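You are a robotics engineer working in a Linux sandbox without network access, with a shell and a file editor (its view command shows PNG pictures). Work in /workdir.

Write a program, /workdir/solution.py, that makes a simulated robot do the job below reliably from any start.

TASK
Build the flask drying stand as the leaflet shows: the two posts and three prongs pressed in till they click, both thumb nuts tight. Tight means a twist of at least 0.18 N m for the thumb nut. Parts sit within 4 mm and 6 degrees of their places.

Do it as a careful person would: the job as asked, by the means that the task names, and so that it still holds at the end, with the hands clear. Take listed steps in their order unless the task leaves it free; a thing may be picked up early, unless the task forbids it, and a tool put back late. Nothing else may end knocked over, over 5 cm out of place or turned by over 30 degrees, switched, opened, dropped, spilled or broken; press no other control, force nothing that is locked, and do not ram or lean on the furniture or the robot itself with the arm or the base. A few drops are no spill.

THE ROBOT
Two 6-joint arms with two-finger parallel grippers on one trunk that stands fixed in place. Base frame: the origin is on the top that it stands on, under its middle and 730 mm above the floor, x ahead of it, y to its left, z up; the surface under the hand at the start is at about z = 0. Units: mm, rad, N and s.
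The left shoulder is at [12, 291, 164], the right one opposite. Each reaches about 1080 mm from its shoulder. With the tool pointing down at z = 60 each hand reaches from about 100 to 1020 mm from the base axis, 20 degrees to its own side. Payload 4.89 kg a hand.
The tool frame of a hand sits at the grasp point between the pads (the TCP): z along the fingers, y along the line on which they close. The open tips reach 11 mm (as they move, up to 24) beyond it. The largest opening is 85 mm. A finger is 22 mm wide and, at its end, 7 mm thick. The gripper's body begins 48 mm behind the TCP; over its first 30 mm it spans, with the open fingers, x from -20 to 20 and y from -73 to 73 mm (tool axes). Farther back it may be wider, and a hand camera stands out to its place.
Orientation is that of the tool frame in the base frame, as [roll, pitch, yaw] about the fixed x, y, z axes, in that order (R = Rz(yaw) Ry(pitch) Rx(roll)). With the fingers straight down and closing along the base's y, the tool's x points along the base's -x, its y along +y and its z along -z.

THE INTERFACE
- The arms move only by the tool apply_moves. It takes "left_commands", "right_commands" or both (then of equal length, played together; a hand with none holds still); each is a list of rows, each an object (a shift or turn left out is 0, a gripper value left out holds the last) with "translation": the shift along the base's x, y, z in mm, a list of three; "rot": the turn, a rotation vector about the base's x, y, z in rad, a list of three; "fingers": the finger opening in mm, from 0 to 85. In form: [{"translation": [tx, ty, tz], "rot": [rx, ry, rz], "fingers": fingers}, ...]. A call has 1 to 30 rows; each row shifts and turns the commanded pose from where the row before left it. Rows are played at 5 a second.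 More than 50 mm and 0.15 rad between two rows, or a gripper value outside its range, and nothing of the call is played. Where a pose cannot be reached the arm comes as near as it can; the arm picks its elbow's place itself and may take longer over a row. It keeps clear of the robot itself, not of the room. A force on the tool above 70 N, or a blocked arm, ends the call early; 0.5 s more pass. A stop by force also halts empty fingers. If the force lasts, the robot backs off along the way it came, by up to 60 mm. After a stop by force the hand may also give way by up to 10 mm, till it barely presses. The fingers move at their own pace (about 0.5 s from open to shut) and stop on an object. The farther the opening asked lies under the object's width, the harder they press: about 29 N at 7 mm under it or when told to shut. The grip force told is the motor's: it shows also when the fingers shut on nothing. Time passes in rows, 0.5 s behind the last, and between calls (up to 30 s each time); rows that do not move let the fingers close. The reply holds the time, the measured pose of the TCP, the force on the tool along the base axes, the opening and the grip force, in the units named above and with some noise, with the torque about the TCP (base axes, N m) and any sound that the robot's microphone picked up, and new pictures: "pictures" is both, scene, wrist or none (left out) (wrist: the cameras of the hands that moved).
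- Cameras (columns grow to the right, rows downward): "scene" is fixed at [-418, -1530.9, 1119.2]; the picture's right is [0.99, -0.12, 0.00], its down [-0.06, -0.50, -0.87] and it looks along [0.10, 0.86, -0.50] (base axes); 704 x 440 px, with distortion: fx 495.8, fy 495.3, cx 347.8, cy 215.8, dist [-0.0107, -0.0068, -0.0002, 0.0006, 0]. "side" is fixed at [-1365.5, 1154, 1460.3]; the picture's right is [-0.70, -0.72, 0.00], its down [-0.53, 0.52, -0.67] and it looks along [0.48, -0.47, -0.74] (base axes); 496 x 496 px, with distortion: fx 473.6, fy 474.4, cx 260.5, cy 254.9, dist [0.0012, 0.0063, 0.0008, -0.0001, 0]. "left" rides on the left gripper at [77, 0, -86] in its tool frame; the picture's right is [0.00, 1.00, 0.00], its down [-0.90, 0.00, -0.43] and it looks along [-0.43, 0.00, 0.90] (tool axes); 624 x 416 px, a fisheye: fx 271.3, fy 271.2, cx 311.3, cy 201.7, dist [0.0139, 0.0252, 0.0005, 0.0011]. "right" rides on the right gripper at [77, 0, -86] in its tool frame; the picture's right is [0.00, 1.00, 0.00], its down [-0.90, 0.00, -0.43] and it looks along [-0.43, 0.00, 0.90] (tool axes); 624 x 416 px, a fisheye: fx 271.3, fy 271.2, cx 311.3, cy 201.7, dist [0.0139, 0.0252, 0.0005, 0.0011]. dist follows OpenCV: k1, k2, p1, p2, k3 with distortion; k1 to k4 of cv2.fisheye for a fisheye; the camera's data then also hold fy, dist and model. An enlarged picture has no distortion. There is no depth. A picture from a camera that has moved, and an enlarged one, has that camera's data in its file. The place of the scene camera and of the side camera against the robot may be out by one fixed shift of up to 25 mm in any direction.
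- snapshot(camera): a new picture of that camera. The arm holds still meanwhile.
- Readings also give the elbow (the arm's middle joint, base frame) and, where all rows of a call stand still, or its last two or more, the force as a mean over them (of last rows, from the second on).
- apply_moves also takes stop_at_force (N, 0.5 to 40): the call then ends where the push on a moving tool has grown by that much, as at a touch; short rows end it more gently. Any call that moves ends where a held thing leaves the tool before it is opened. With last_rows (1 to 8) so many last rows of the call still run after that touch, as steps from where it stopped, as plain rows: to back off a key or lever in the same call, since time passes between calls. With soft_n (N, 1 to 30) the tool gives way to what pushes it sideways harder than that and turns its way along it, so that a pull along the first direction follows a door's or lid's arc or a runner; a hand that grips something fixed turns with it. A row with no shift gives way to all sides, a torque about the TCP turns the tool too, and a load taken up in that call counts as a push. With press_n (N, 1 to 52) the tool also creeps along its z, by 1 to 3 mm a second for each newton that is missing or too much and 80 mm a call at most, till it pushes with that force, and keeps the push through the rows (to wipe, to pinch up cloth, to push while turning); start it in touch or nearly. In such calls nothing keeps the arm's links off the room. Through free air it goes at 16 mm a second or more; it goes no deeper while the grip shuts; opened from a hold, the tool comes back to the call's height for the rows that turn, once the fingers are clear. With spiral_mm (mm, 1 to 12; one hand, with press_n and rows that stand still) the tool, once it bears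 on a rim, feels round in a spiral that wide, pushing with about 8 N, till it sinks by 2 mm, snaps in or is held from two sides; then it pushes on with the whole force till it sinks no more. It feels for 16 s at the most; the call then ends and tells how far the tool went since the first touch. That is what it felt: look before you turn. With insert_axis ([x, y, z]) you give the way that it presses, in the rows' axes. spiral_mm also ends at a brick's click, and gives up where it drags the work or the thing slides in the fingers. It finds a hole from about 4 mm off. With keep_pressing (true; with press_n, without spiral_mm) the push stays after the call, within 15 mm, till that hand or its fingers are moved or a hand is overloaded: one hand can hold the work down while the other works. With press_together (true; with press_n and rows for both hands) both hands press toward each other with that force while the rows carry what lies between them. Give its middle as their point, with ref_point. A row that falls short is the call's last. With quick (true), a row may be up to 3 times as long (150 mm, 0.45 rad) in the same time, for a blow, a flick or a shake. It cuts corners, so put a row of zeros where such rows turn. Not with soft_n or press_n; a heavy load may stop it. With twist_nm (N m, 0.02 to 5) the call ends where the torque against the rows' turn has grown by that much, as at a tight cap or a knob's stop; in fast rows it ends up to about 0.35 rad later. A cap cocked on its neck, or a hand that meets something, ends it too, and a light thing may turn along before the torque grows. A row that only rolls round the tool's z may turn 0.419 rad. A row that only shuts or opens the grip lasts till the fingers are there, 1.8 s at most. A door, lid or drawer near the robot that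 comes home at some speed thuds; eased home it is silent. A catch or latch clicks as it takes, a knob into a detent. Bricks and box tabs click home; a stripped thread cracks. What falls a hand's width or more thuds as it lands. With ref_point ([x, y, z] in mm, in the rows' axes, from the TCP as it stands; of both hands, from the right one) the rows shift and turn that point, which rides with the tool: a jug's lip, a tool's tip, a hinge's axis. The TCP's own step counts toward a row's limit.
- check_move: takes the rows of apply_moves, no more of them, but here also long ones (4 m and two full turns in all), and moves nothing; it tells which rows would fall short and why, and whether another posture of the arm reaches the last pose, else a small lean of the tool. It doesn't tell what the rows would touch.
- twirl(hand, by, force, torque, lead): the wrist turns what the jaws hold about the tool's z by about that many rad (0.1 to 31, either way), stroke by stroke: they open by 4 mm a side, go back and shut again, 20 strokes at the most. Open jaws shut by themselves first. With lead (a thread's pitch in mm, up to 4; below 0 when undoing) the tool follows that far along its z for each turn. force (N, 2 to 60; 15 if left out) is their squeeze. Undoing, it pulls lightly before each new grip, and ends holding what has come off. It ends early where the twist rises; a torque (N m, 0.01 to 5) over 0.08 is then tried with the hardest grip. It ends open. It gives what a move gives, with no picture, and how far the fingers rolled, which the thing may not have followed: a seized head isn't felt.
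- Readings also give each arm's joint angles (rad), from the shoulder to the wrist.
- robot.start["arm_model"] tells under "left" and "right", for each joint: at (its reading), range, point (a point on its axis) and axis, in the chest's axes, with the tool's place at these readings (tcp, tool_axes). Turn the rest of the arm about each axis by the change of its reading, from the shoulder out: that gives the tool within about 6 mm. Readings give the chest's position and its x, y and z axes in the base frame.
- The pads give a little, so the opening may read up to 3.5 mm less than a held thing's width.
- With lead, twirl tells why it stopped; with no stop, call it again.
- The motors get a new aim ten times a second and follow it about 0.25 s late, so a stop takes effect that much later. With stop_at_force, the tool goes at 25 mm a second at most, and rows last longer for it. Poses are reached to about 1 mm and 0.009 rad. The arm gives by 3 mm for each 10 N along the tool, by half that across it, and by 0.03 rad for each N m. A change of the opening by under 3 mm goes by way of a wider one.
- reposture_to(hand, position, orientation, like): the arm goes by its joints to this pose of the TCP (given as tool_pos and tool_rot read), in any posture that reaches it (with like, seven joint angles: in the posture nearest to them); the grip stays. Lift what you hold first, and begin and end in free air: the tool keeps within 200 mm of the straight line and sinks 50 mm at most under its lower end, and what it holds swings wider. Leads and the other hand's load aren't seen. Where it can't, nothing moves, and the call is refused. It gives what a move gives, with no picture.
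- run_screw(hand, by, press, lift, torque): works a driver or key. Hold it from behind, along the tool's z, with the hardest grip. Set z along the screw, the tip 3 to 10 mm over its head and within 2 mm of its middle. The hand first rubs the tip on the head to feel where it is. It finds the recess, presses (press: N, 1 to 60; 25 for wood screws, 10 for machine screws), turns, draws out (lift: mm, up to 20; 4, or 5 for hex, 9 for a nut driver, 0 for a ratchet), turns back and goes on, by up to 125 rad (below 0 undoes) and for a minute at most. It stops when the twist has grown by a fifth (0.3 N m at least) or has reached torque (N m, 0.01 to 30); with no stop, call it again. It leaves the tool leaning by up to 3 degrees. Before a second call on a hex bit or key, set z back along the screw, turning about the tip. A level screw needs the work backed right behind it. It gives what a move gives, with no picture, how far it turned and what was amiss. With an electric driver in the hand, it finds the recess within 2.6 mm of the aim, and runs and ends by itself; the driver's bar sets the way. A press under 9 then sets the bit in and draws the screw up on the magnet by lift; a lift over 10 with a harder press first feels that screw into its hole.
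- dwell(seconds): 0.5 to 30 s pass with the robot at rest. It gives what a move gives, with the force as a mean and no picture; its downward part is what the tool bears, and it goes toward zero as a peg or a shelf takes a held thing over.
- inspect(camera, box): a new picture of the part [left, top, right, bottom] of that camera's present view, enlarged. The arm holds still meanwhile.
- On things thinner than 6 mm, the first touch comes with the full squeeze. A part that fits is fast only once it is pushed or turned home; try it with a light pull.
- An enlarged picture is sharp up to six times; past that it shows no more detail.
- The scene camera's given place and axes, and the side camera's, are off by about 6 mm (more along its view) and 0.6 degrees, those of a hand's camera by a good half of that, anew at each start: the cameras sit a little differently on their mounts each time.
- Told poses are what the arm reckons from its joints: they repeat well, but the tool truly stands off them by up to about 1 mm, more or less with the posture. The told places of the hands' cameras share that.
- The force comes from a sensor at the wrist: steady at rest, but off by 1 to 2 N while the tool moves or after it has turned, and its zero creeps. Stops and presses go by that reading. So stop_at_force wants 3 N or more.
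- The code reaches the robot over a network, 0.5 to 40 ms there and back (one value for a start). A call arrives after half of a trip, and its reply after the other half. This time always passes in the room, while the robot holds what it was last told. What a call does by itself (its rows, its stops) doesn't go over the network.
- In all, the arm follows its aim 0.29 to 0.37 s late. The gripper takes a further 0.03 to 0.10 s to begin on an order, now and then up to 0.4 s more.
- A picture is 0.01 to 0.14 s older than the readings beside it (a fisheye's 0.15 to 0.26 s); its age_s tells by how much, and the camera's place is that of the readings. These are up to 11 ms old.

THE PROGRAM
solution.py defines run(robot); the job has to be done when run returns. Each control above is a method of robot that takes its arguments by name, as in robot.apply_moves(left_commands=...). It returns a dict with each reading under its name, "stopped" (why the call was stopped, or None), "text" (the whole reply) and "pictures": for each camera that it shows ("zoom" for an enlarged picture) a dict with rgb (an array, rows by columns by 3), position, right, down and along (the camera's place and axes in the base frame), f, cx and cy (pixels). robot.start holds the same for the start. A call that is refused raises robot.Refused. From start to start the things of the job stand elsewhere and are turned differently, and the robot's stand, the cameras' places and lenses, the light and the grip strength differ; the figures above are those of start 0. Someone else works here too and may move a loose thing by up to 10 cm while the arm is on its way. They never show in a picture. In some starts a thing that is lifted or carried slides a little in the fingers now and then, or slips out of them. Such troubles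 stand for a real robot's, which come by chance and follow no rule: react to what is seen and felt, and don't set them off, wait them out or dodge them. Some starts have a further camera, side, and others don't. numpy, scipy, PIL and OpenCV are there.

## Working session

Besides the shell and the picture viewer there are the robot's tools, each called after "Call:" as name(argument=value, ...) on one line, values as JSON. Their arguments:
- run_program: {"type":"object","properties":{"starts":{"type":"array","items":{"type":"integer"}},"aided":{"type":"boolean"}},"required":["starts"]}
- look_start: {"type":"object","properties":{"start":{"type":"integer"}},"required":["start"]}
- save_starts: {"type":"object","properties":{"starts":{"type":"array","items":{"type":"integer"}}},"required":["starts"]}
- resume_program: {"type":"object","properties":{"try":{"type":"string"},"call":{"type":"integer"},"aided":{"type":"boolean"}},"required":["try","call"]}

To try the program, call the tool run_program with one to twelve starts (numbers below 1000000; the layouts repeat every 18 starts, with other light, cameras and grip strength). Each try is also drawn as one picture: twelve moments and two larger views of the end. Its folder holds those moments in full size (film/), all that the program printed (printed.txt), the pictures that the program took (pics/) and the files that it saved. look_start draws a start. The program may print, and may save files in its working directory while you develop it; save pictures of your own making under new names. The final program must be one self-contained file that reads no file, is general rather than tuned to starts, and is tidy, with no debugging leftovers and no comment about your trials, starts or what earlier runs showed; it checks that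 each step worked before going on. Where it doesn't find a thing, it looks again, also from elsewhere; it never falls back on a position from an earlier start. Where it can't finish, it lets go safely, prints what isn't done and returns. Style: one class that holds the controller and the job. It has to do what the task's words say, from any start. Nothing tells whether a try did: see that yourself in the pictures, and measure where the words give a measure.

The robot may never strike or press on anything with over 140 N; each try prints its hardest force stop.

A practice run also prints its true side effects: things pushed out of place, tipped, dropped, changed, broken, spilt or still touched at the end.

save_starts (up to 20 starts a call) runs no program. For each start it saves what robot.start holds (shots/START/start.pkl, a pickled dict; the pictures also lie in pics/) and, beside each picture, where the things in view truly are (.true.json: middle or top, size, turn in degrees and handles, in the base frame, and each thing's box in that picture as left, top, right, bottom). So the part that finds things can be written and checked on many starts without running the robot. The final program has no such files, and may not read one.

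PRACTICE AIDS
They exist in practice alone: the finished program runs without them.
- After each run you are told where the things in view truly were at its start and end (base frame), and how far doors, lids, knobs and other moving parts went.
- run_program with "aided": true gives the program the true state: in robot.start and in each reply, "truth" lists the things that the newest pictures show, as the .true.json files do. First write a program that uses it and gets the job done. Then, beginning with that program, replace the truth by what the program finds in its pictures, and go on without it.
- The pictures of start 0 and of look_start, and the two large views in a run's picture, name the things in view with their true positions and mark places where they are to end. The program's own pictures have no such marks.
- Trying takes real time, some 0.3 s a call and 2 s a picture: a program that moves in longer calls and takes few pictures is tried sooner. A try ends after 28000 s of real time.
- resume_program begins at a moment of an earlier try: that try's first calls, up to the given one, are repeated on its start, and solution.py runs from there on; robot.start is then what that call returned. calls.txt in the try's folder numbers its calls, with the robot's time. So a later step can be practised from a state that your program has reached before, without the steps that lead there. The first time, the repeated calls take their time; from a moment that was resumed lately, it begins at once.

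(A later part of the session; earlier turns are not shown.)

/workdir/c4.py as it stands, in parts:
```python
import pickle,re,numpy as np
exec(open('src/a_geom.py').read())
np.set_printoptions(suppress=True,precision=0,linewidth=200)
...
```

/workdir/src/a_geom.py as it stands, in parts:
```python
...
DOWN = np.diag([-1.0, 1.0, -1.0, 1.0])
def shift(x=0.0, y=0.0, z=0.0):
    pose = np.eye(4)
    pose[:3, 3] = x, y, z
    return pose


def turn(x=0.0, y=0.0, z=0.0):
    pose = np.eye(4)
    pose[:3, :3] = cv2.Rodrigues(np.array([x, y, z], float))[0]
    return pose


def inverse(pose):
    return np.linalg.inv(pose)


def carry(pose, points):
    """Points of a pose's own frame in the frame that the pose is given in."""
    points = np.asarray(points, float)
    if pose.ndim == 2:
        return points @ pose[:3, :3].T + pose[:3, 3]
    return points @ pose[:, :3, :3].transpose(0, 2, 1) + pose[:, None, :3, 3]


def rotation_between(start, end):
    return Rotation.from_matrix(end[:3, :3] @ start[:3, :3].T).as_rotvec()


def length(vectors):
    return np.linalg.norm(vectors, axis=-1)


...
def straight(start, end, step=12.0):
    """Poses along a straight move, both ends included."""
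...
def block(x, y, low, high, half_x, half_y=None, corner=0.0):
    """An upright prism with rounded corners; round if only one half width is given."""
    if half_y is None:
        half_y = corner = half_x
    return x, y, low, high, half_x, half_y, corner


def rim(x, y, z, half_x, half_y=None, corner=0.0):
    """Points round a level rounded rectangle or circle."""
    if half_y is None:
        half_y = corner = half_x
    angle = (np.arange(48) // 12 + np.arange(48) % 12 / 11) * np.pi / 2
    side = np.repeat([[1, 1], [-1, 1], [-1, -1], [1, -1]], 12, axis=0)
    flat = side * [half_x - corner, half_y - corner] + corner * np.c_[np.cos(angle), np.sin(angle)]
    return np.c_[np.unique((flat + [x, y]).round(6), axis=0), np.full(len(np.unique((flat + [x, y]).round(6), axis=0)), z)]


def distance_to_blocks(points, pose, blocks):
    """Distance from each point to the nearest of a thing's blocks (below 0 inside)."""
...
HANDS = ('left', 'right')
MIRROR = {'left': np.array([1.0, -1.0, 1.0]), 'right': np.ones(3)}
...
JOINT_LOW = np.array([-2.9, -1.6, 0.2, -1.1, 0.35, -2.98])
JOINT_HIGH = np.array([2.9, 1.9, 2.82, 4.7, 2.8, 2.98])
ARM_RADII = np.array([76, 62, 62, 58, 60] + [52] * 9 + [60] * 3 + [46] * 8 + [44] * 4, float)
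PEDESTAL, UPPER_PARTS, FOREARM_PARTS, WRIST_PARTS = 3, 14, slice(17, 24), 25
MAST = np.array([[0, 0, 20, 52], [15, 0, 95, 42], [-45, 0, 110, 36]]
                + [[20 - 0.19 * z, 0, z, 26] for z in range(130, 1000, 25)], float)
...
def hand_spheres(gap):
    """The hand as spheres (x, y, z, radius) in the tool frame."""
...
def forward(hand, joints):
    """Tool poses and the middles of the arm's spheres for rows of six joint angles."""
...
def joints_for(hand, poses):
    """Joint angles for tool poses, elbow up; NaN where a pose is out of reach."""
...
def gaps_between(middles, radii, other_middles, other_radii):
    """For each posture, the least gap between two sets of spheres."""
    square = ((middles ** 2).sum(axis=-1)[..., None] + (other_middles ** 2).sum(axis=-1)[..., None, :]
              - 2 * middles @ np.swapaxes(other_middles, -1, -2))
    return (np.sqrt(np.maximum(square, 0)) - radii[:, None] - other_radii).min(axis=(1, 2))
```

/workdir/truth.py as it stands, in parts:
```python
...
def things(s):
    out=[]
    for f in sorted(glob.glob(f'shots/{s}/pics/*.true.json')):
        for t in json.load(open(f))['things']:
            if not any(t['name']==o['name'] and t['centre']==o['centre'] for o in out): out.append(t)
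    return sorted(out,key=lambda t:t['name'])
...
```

View /workdir/v/a.png

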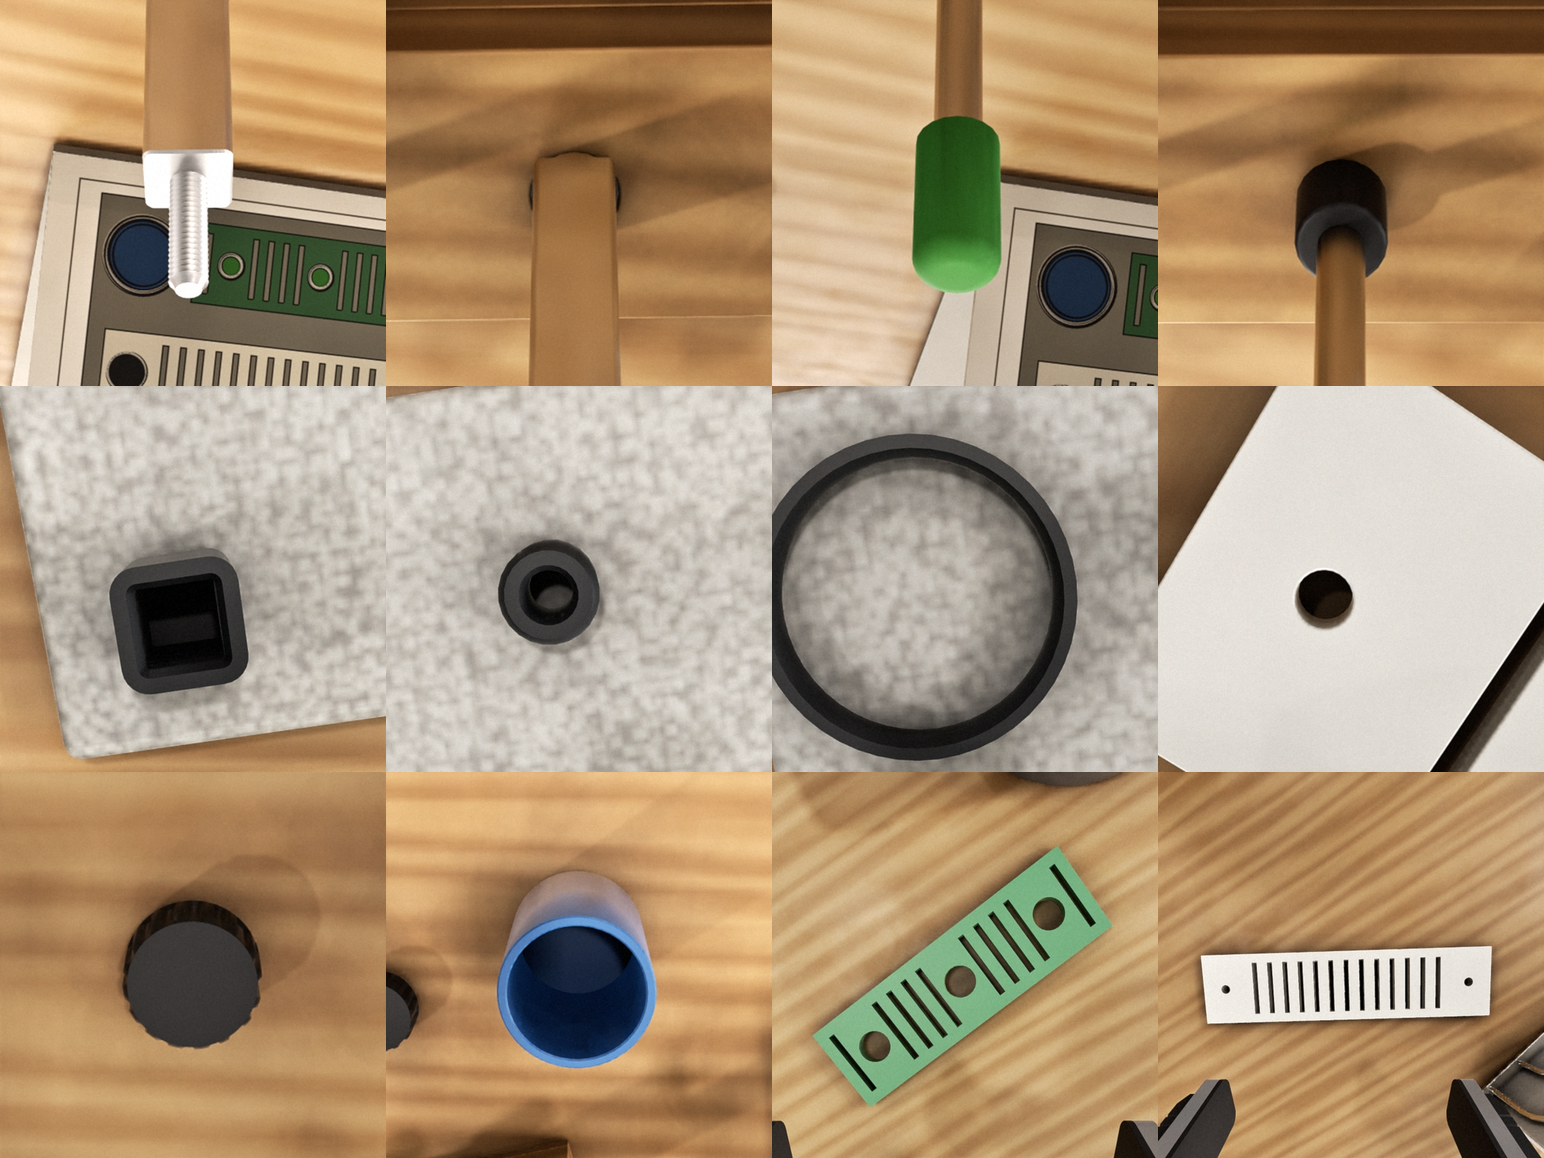

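```bash
cd /workdir; python3 - <<'E'
s=open('src/a_geom.py').read()
s=s.replace("""    return np.c_[np.unique((flat + [x, y]).round(6), axis=0), np.full(len(np.unique((flat + [x, y]).round(6), axis=0)), z)]
""","""    return np.unique(np.c_[flat + [x, y], np.full(48, z)].round(6), axis=0)
""")
s=s.replace("2.9, 1.9, 2.82,","2.9, 1.9, 2.77,")
open('src/a_geom.py','w').write(s)
E
cat > src/c_motion.py <<'E'


class StandBuilder:
    """The controller and the job."""

    def __init__(self, robot):
        self.robot = robot
        self.readings = robot.start
        self.sounds = []
        self.random = np.random.default_rng(0)
        self.things = {name: SimpleNamespace(name=name, kind=KINDS[name.split()[0]], pose=None, carrier=None)
                       for name in NAMES}
        self.mount_error = {hand: np.zeros(6) for hand in HANDS}
        self.calibrated = set()
        self.table_colour = {}

    # ------------------------------------------------------------ state

    def call(self, control, **arguments):
        reply = getattr(self.robot, control)(**arguments)
        if 'left_tool_pos' in reply:
            self.readings = reply
        self.sounds.append(str(reply.get('heard') or ''))
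        return reply

    def tool(self, hand):
        pose = shift(*self.readings[hand + '_tool_pos'])
        pose[:3, :3] = Rotation.from_euler('xyz', self.readings[hand + '_tool_rot']).as_matrix()
        return pose

    def joints(self, hand):
        return np.delete(self.readings[hand + '_joint angles'], 2)

    def gap(self, hand):
        return float(np.clip(self.readings[hand + '_finger_gap'], 0, 85))

    def pose_of(self, thing):
        """A thing's pose in the base frame; thing.pose counts from its carrier, a hand or another thing."""
        if thing.carrier is None:
            return thing.pose
        if thing.carrier in HANDS:
            return self.tool(thing.carrier) @ thing.pose
        return self.pose_of(self.things[thing.carrier]) @ thing.pose

    def put(self, thing, pose, carrier=None):
        """Notes that a thing is at this pose of the base frame and rides on that carrier."""
        thing.carrier, thing.pose = carrier, np.eye(4)
        thing.pose = inverse(self.pose_of(thing)) @ pose

    def held_by(self, hand):
        return next((thing for thing in self.things.values() if thing.carrier == hand), None)

    def standing(self):
        """The known things that are in no hand."""
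        return [thing for thing in self.things.values() if thing.pose is not None and thing.carrier not in HANDS]

    def robot_spheres(self, hand, joints=None):
        """Middles and radii of the spheres that cover an arm and its hand."""
        poses, arm = forward(hand, self.joints(hand) if joints is None else joints)
        spheres = hand_spheres(self.gap(hand))
        return np.vstack([arm[0], carry(poses[0], spheres[:, :3])]), np.r_[ARM_RADII, spheres[:, 3]]

    # ------------------------------------------------------------ room to move

    def load_of(self, hand):
        thing = self.held_by(hand)
        return None if thing is None else spheres_of(thing.kind, thing.pose)

    def slack(self, hand, joints, gap, load=None, skip=(), floor=0.0, other=True):
        """For each posture, the room left beyond the safety margins (below 0: too close).

        load: spheres of a held thing in the tool frame. skip: things that the fingers may be close to.
        floor: least height of hand and load. other: whether the other arm counts as it stands.
        """
        joints = np.atleast_2d(joints)
        if not np.isfinite(joints).all():
            return np.full(len(joints), -np.inf)
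        poses, arm = forward(hand, joints)
        spheres = hand_spheres(gap) if load is None else np.vstack([hand_spheres(gap), load])
        middles = np.concatenate([arm, carry(poses, spheres[:, :3])], axis=1)
        radii = np.r_[ARM_RADII, spheres[:, 3]]
        margins = np.where(radii > 30, 14.0, np.where(radii > 10, 7.0, 1.0))
        margins[:UPPER_PARTS] = 3.0
        others, other_radii = self.robot_spheres(other_hand(hand))
        count = None if other else PEDESTAL
        gripper = len(ARM_RADII) + 4
        rooms = [
            gaps_between(middles[:, WRIST_PARTS:], radii[WRIST_PARTS:], arm[:, :UPPER_PARTS], radii[:UPPER_PARTS]) - 27,
            gaps_between(middles[:, gripper:], radii[gripper:], arm[:, FOREARM_PARTS], radii[FOREARM_PARTS]) - 30,
            gaps_between(middles, radii, others[:count], other_radii[:count]) - 28,
            gaps_between(middles, radii, MAST[:, :3], MAST[:, 3]) - 14,
            (middles[:, UPPER_PARTS:, 2] - (radii + margins)[UPPER_PARTS:]).min(axis=1) - floor,
        ]
        low = np.flatnonzero((middles[..., 2] - radii).min(axis=0) < 320)
        low = low[low >= PEDESTAL]
        for pose, blocks, name in self.obstacles():
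            chosen = low[radii[low] > 14] if name in skip else low
            chosen = chosen[(length(middles[:, chosen] - pose[:3, 3]) - radii[chosen]).min(axis=0) < span(blocks) + 40]
            if len(chosen):
                distance = distance_to_blocks(middles[:, chosen], pose, blocks) - (radii + margins)[chosen]
                rooms.append(distance.min(axis=1) - (8 if name == 'leaflet' else 0))
        return np.min(rooms, axis=0)

    def obstacles(self):
        """Pose, blocks and name of all that is in the way, with stand-ins for tall things not yet found."""
        found = [(self.pose_of(thing), thing.kind.blocks, thing.name) for thing in self.standing()]
        return found + [(np.eye(4), [zone], 'unknown') for name, zone in UNSEEN_ZONES.items()
                        if self.things[name].pose is None]

    def route(self, hand, start, end, load=None):
        """Legs of joint angles from one posture to another above the low things, or None."""
        def room(postures):
            return self.slack(hand, postures, self.gap(hand), load, floor=TRAVEL_FLOOR)

        def leg(first, last):
            return np.linspace(first, last, 2 + int(abs(last - first).max() / 0.035))

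        def clear(postures):
            return room(postures[::4]).min() >= least and room(postures).min() >= least

        if room(end)[0] < -3:
            return None
        least = min(0, room(start)[0] - 1, room(end)[0] - 1)
        if clear(leg(start, end)):
            return [leg(start, end)]
        for attempt in range(160):
            shares = (0.5,) if attempt % 2 else (0.1, 0.9)
            spread = np.array([0.3, 0.3, 0.4, 0.0, 0.1, 0.8]) * min(1.5, 0.3 + attempt / 60)
            lift = self.random.uniform(0, 0.4)
            stops = [start]
            for share in shares:
                change = self.random.normal(size=6) * spread - lift * np.array([0, 0.4, 0.6, 0, 0, 0])
                change[3] = change[1] + change[2]
                stops.append(np.clip(start + share * (end - start) + change, JOINT_LOW, JOINT_HIGH))
            stops.append(end)
            if room(stops).min() >= least:
                legs = [leg(first, last) for first, last in zip(stops, stops[1:])]
                if all(clear(postures) for postures in legs):
                    return legs
        return None

    # ------------------------------------------------------------ moving

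    def play(self, hand, poses, rest=0, speed=1.0, **options):
        """Moves the tool through closely spaced poses in few rows; tells why it stopped short, or None."""
        rows, last = [], self.tool(hand)
        for pose, following in zip(poses, list(poses[1:]) + [None]):
            if following is None or (length(following[:3, 3] - last[:3, 3]) > 45 * speed
                                     or length(rotation_between(last, following)) > 0.14):
                rows.append(row(pose[:3, 3] - last[:3, 3], rotation_between(last, pose)))
                last = pose
        rows += [row()] * rest
        for first in range(0, len(rows), 30):
            stopped = self.call('apply_moves', **{hand + '_commands': rows[first:first + 30]}, **options)['stopped']
            if stopped:
                return stopped
        return 'fell short' if length(self.tool(hand)[:3, 3] - last[:3, 3]) > 6 else None

    def move(self, hand, pose, **options):
        return self.play(hand, straight(self.tool(hand), pose)[1:], **options)

    def set_gap(self, hand, gap):
        self.call('apply_moves', **{hand + '_commands': [{'fingers': float(gap)}] * 2})

    def lowest(self, pose, gap, load=None):
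        spheres = hand_spheres(gap) if load is None else np.vstack([hand_spheres(gap), load])
        return (carry(pose, spheres[:, :3])[:, 2] - spheres[:, 3]).min()

    def drawn_back(self, pose, gap, load=None):
        """The pose drawn back along the tool till hand and load are above the low things."""
        rise = max(0.0, TRAVEL_FLOOR + 12 - self.lowest(pose, gap, load))
        return pose @ shift(z=-rise / max(0.4, -pose[2, 2]))

    def rise(self, hand):
        """Takes the hand up out of the low things, the way that leaves most room."""
        here, gap, load = self.tool(hand), self.gap(hand), self.load_of(hand)
        missing = TRAVEL_FLOOR + 12 - self.lowest(here, gap, load)
        if missing < 6:
            return None
        ends = [self.drawn_back(here, gap, load), shift(z=missing) @ here]
        rooms = [self.slack(hand, joints_for(hand, straight(here, end)), gap, load).clip(max=0).mean() for end in ends]
        return self.move(hand, ends[int(rooms[1] > rooms[0])])

    def travel(self, hand, pose):
        """Goes to a pose in free air by way of a clear route; tells whether it got there."""
        if self.rise(hand):
            return False
        legs = self.route(hand, self.joints(hand), joints_for(hand, pose)[0], self.load_of(hand))
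        if legs is None:
            return False
        for postures in legs:
            last = postures is legs[-1]
            poses = list(forward(hand, postures)[0][1:-1]) + [pose if last else forward(hand, postures[-1])[0][0]]
            if self.play(hand, poses, rest=2 * last):
                return False
        return True

    def park(self, hand, postures=None):
        """Swings an arm aside, clear of these postures of the other arm; tells whether it is clear."""
        def out_of_the_way(joints):
            if postures is None:
                return True
            poses, arm = forward(other_hand(hand), postures)
            spheres = hand_spheres(85)
            middles = np.concatenate([arm, carry(poses, spheres[:, :3])], axis=1)
            return gaps_between(middles, np.r_[ARM_RADII, spheres[:, 3]], *self.robot_spheres(hand, joints)).min() > 28

        if self.joints(hand)[0] < -1.0 and out_of_the_way(self.joints(hand)):
            return True
        for swing in (-1.8, -2.5, -1.2, -0.6, 0.0):
            joints = np.array([swing, -0.25, 1.6, 1.35, np.pi / 2, 0.0])
            if out_of_the_way(joints) and self.travel(hand, forward(hand, joints)[0][0]):
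                return True
        return out_of_the_way(self.joints(hand))
E
cat >> src/a_geom.py <<'E'


def other_hand(hand):
    return HANDS[hand == 'left']


def row(travel=(0, 0, 0), twist=(0, 0, 0)):
    return {'translation': [float(value) for value in travel], 'rot': [float(value) for value in twist]}
E
cat > src/b_parts.py <<'E'


TRAVEL_FLOOR = 195.0
NAMES = ['leaflet', 'base', 'holder']
KINDS = {n: SimpleNamespace(blocks=[]) for n in NAMES}
UNSEEN_ZONES = {'leaflet': block(600, 0, 0, 270, 170, 430)}


def span(blocks):
    """Radius of a ball about a thing's origin that holds all its blocks."""
    return max(np.sqrt((abs(x) + a) ** 2 + (abs(y) + b) ** 2 + high ** 2) for x, y, _, high, a, b, _ in blocks)
E
cat > t_survey.py <<'E'

import pickle,time
def run(robot):
    s=StandBuilder(robot); out=[]
    def snap(h):
        p=s.call('snapshot',camera=h)['pictures'][h]
        out.append(dict(hand=h,pic=p,readings={k:v for k,v in s.readings.items() if k not in('pictures','arm_model')}))
    for h in HANDS:
        T=s.tool(h); T[2,3]=430; print(s.move(h,T,rest=2)); snap(h)
    for h in HANDS:
        m=MIRROR[h][1]; t=time.process_time()
        print('park',s.park(other_hand(h)),time.process_time()-t)
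        for x,y,z,yaw in((400,-150,430,0),(400,-150,430,-90),(420,-150,430,180),(330,-50,430,90),(450,-400,430,-150),(200,200,430,180)):
            t=time.process_time()
            ok=s.travel(h,shift(x,y*m,z)@turn(z=np.radians(yaw)*m)@DOWN); print(h,x,y,yaw,ok,s.joints(h),time.process_time()-t)
            if ok: snap(h)
    pickle.dump(out,open('survey.pkl','wb'))
E
cat src/a_geom.py src/b_parts.py src/c_motion.py t_survey.py > solution.py
```

```text
(no output)
```

Call:
run_program(starts=[19])

```text
start 19: the program ran to its end; ended at 96 s after 37 calls; force stops 0; side effects: none; picture: runs/013_start19/film.png
truly, at the start (base frame, mm): drying stand base middle [353.0, 95.0, 26.0], turned -95.0 degrees; draining grid middle [132.0, 229.0, 5.0], turned -97.0 degrees; slotted shelf middle [419.0, 437.0, 5.0], turned 49.0 degrees; brush cup middle [356.0, -412.0, 35.0], turned 150.0 degrees; flask prong middle [447.0, -221.0, 70.0], turned -76.0 degrees; flask prong middle [460.0, -270.0, 70.0], turned -76.0 degrees; flask prong middle [472.0, -318.0, 70.0], turned -76.0 degrees; square post middle [423.0, -124.0, 78.0], turned -76.0 degrees; thumb nut middle [165.0, -242.0, 9.0], turned 44.0 degrees; square post middle [435.0, -173.0, 78.0], turned -76.0 degrees; thumb nut middle [243.0, -107.0, 9.0], turned -88.0 degrees; bud vase middle [680.0, -430.0, 75.0], turned -90.0 degrees; drying stand leaflet middle [637.0, -6.0, 133.0], turned -89.0 degrees; peg holder middle [447.0, -221.0, 9.0], turned -76.0 degrees; paper napkins middle [670.0, 510.0, 66.0], turned -78.0 degrees; napkin holder middle [670.0, 510.0, 47.0], turned -78.0 degrees
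truly, at the end (base frame, mm): drying stand base middle [353.0, 95.0, 26.0], turned -95.0 degrees; draining grid middle [132.0, 229.0, 5.0], turned -97.0 degrees; slotted shelf middle [419.0, 437.0, 5.0], turned 49.0 degrees; brush cup middle [356.0, -412.0, 35.0], turned 150.0 degrees; flask prong middle [447.0, -221.0, 70.0], turned -76.0 degrees; flask prong middle [460.0, -270.0, 70.0], turned -76.0 degrees; flask prong middle [472.0, -318.0, 70.0], turned -76.0 degrees; square post middle [423.0, -124.0, 78.0], turned -76.0 degrees; thumb nut middle [165.0, -242.0, 9.0], turned 44.0 degrees; square post middle [435.0, -173.0, 78.0], turned -76.0 degrees; thumb nut middle [243.0, -107.0, 9.0], turned -88.0 degrees
None
None
park True 0.018501219999999985
left 400 -150 0 True [ 0.36  -0.164  1.508  1.344  1.571  0.358] 0.008860802000000001
left 400 -150 -90 True [ 0.356 -0.162  1.506  1.342  1.571  1.925] 0.013612237000000027
left 420 -150 180 True [ 0.339 -0.122  1.471  1.346  1.569 -2.801] 0.034524051
left 330 -50 90 True [ 0.646 -0.103  1.454  1.347  1.574 -0.934] 0.015448159999999933
left 450 -400 -150 True [-0.298 -0.267  1.585  1.316  1.571  2.321] 0.026077061000000068
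left 200 200 180 True [ 1.134  0.353  0.934  1.279  1.569 -2.004] 0.036542152999999966
park True 0.026780812999999903
right 400 -150 0 True [ 0.358 -0.162  1.503  1.339  1.574  0.358] 0.018946542999999982
right 400 -150 -90 True [ 0.36  -0.162  1.504  1.342  1.574  1.925] 0.014761896999999968
right 420 -150 180 True [ 0.346 -0.127  1.478  1.36   1.576 -2.794] 0.03537395099999996
right 330 -50 90 True [ 0.642 -0.105  1.456  1.351  1.569 -0.93 ] 0.015965418999999925
right 450 -400 -150 True [-0.293 -0.269  1.587  1.323  1.576  2.323] 0.02665488100000002
right 200 200 180 True [ 1.136  0.344  0.948  1.295  1.571 -2.002] 0.035111561999999985
```

```bash
cd /workdir; python3 - <<'E'
import pickle,cv2,numpy as np
o=pickle.load(open('runs/013_start19/survey.pkl','rb'))
ims=[x['pic']['rgb'][:,:,::-1] for x in o[2:]]
cv2.imwrite('v/a.png',cv2.resize(np.vstack([np.hstack(ims[i:i+3]) for i in range(0,12,3)]),None,fx=.85,fy=.85,interpolation=cv2.INTER_AREA))
E
```

```text
(no output)
```

View /workdir/v/a.png

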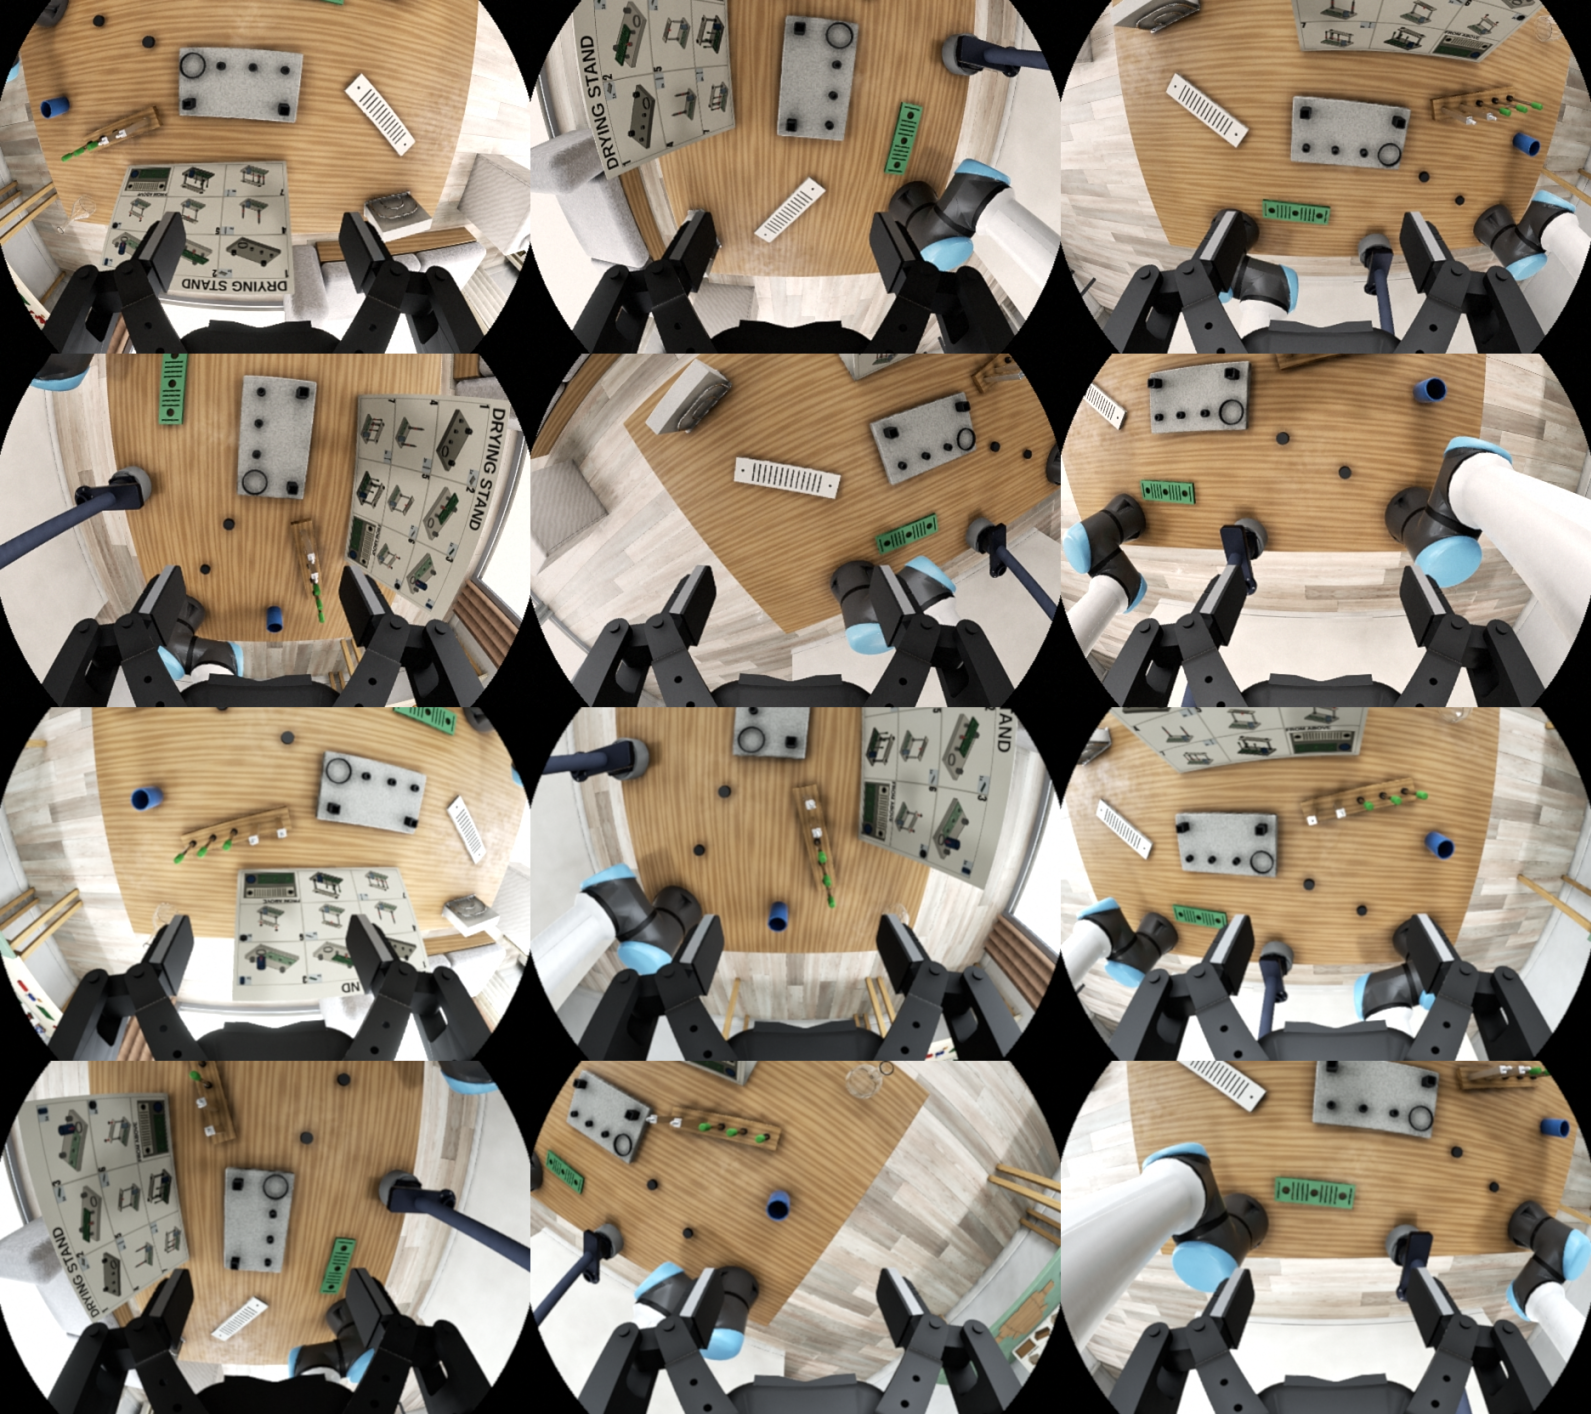

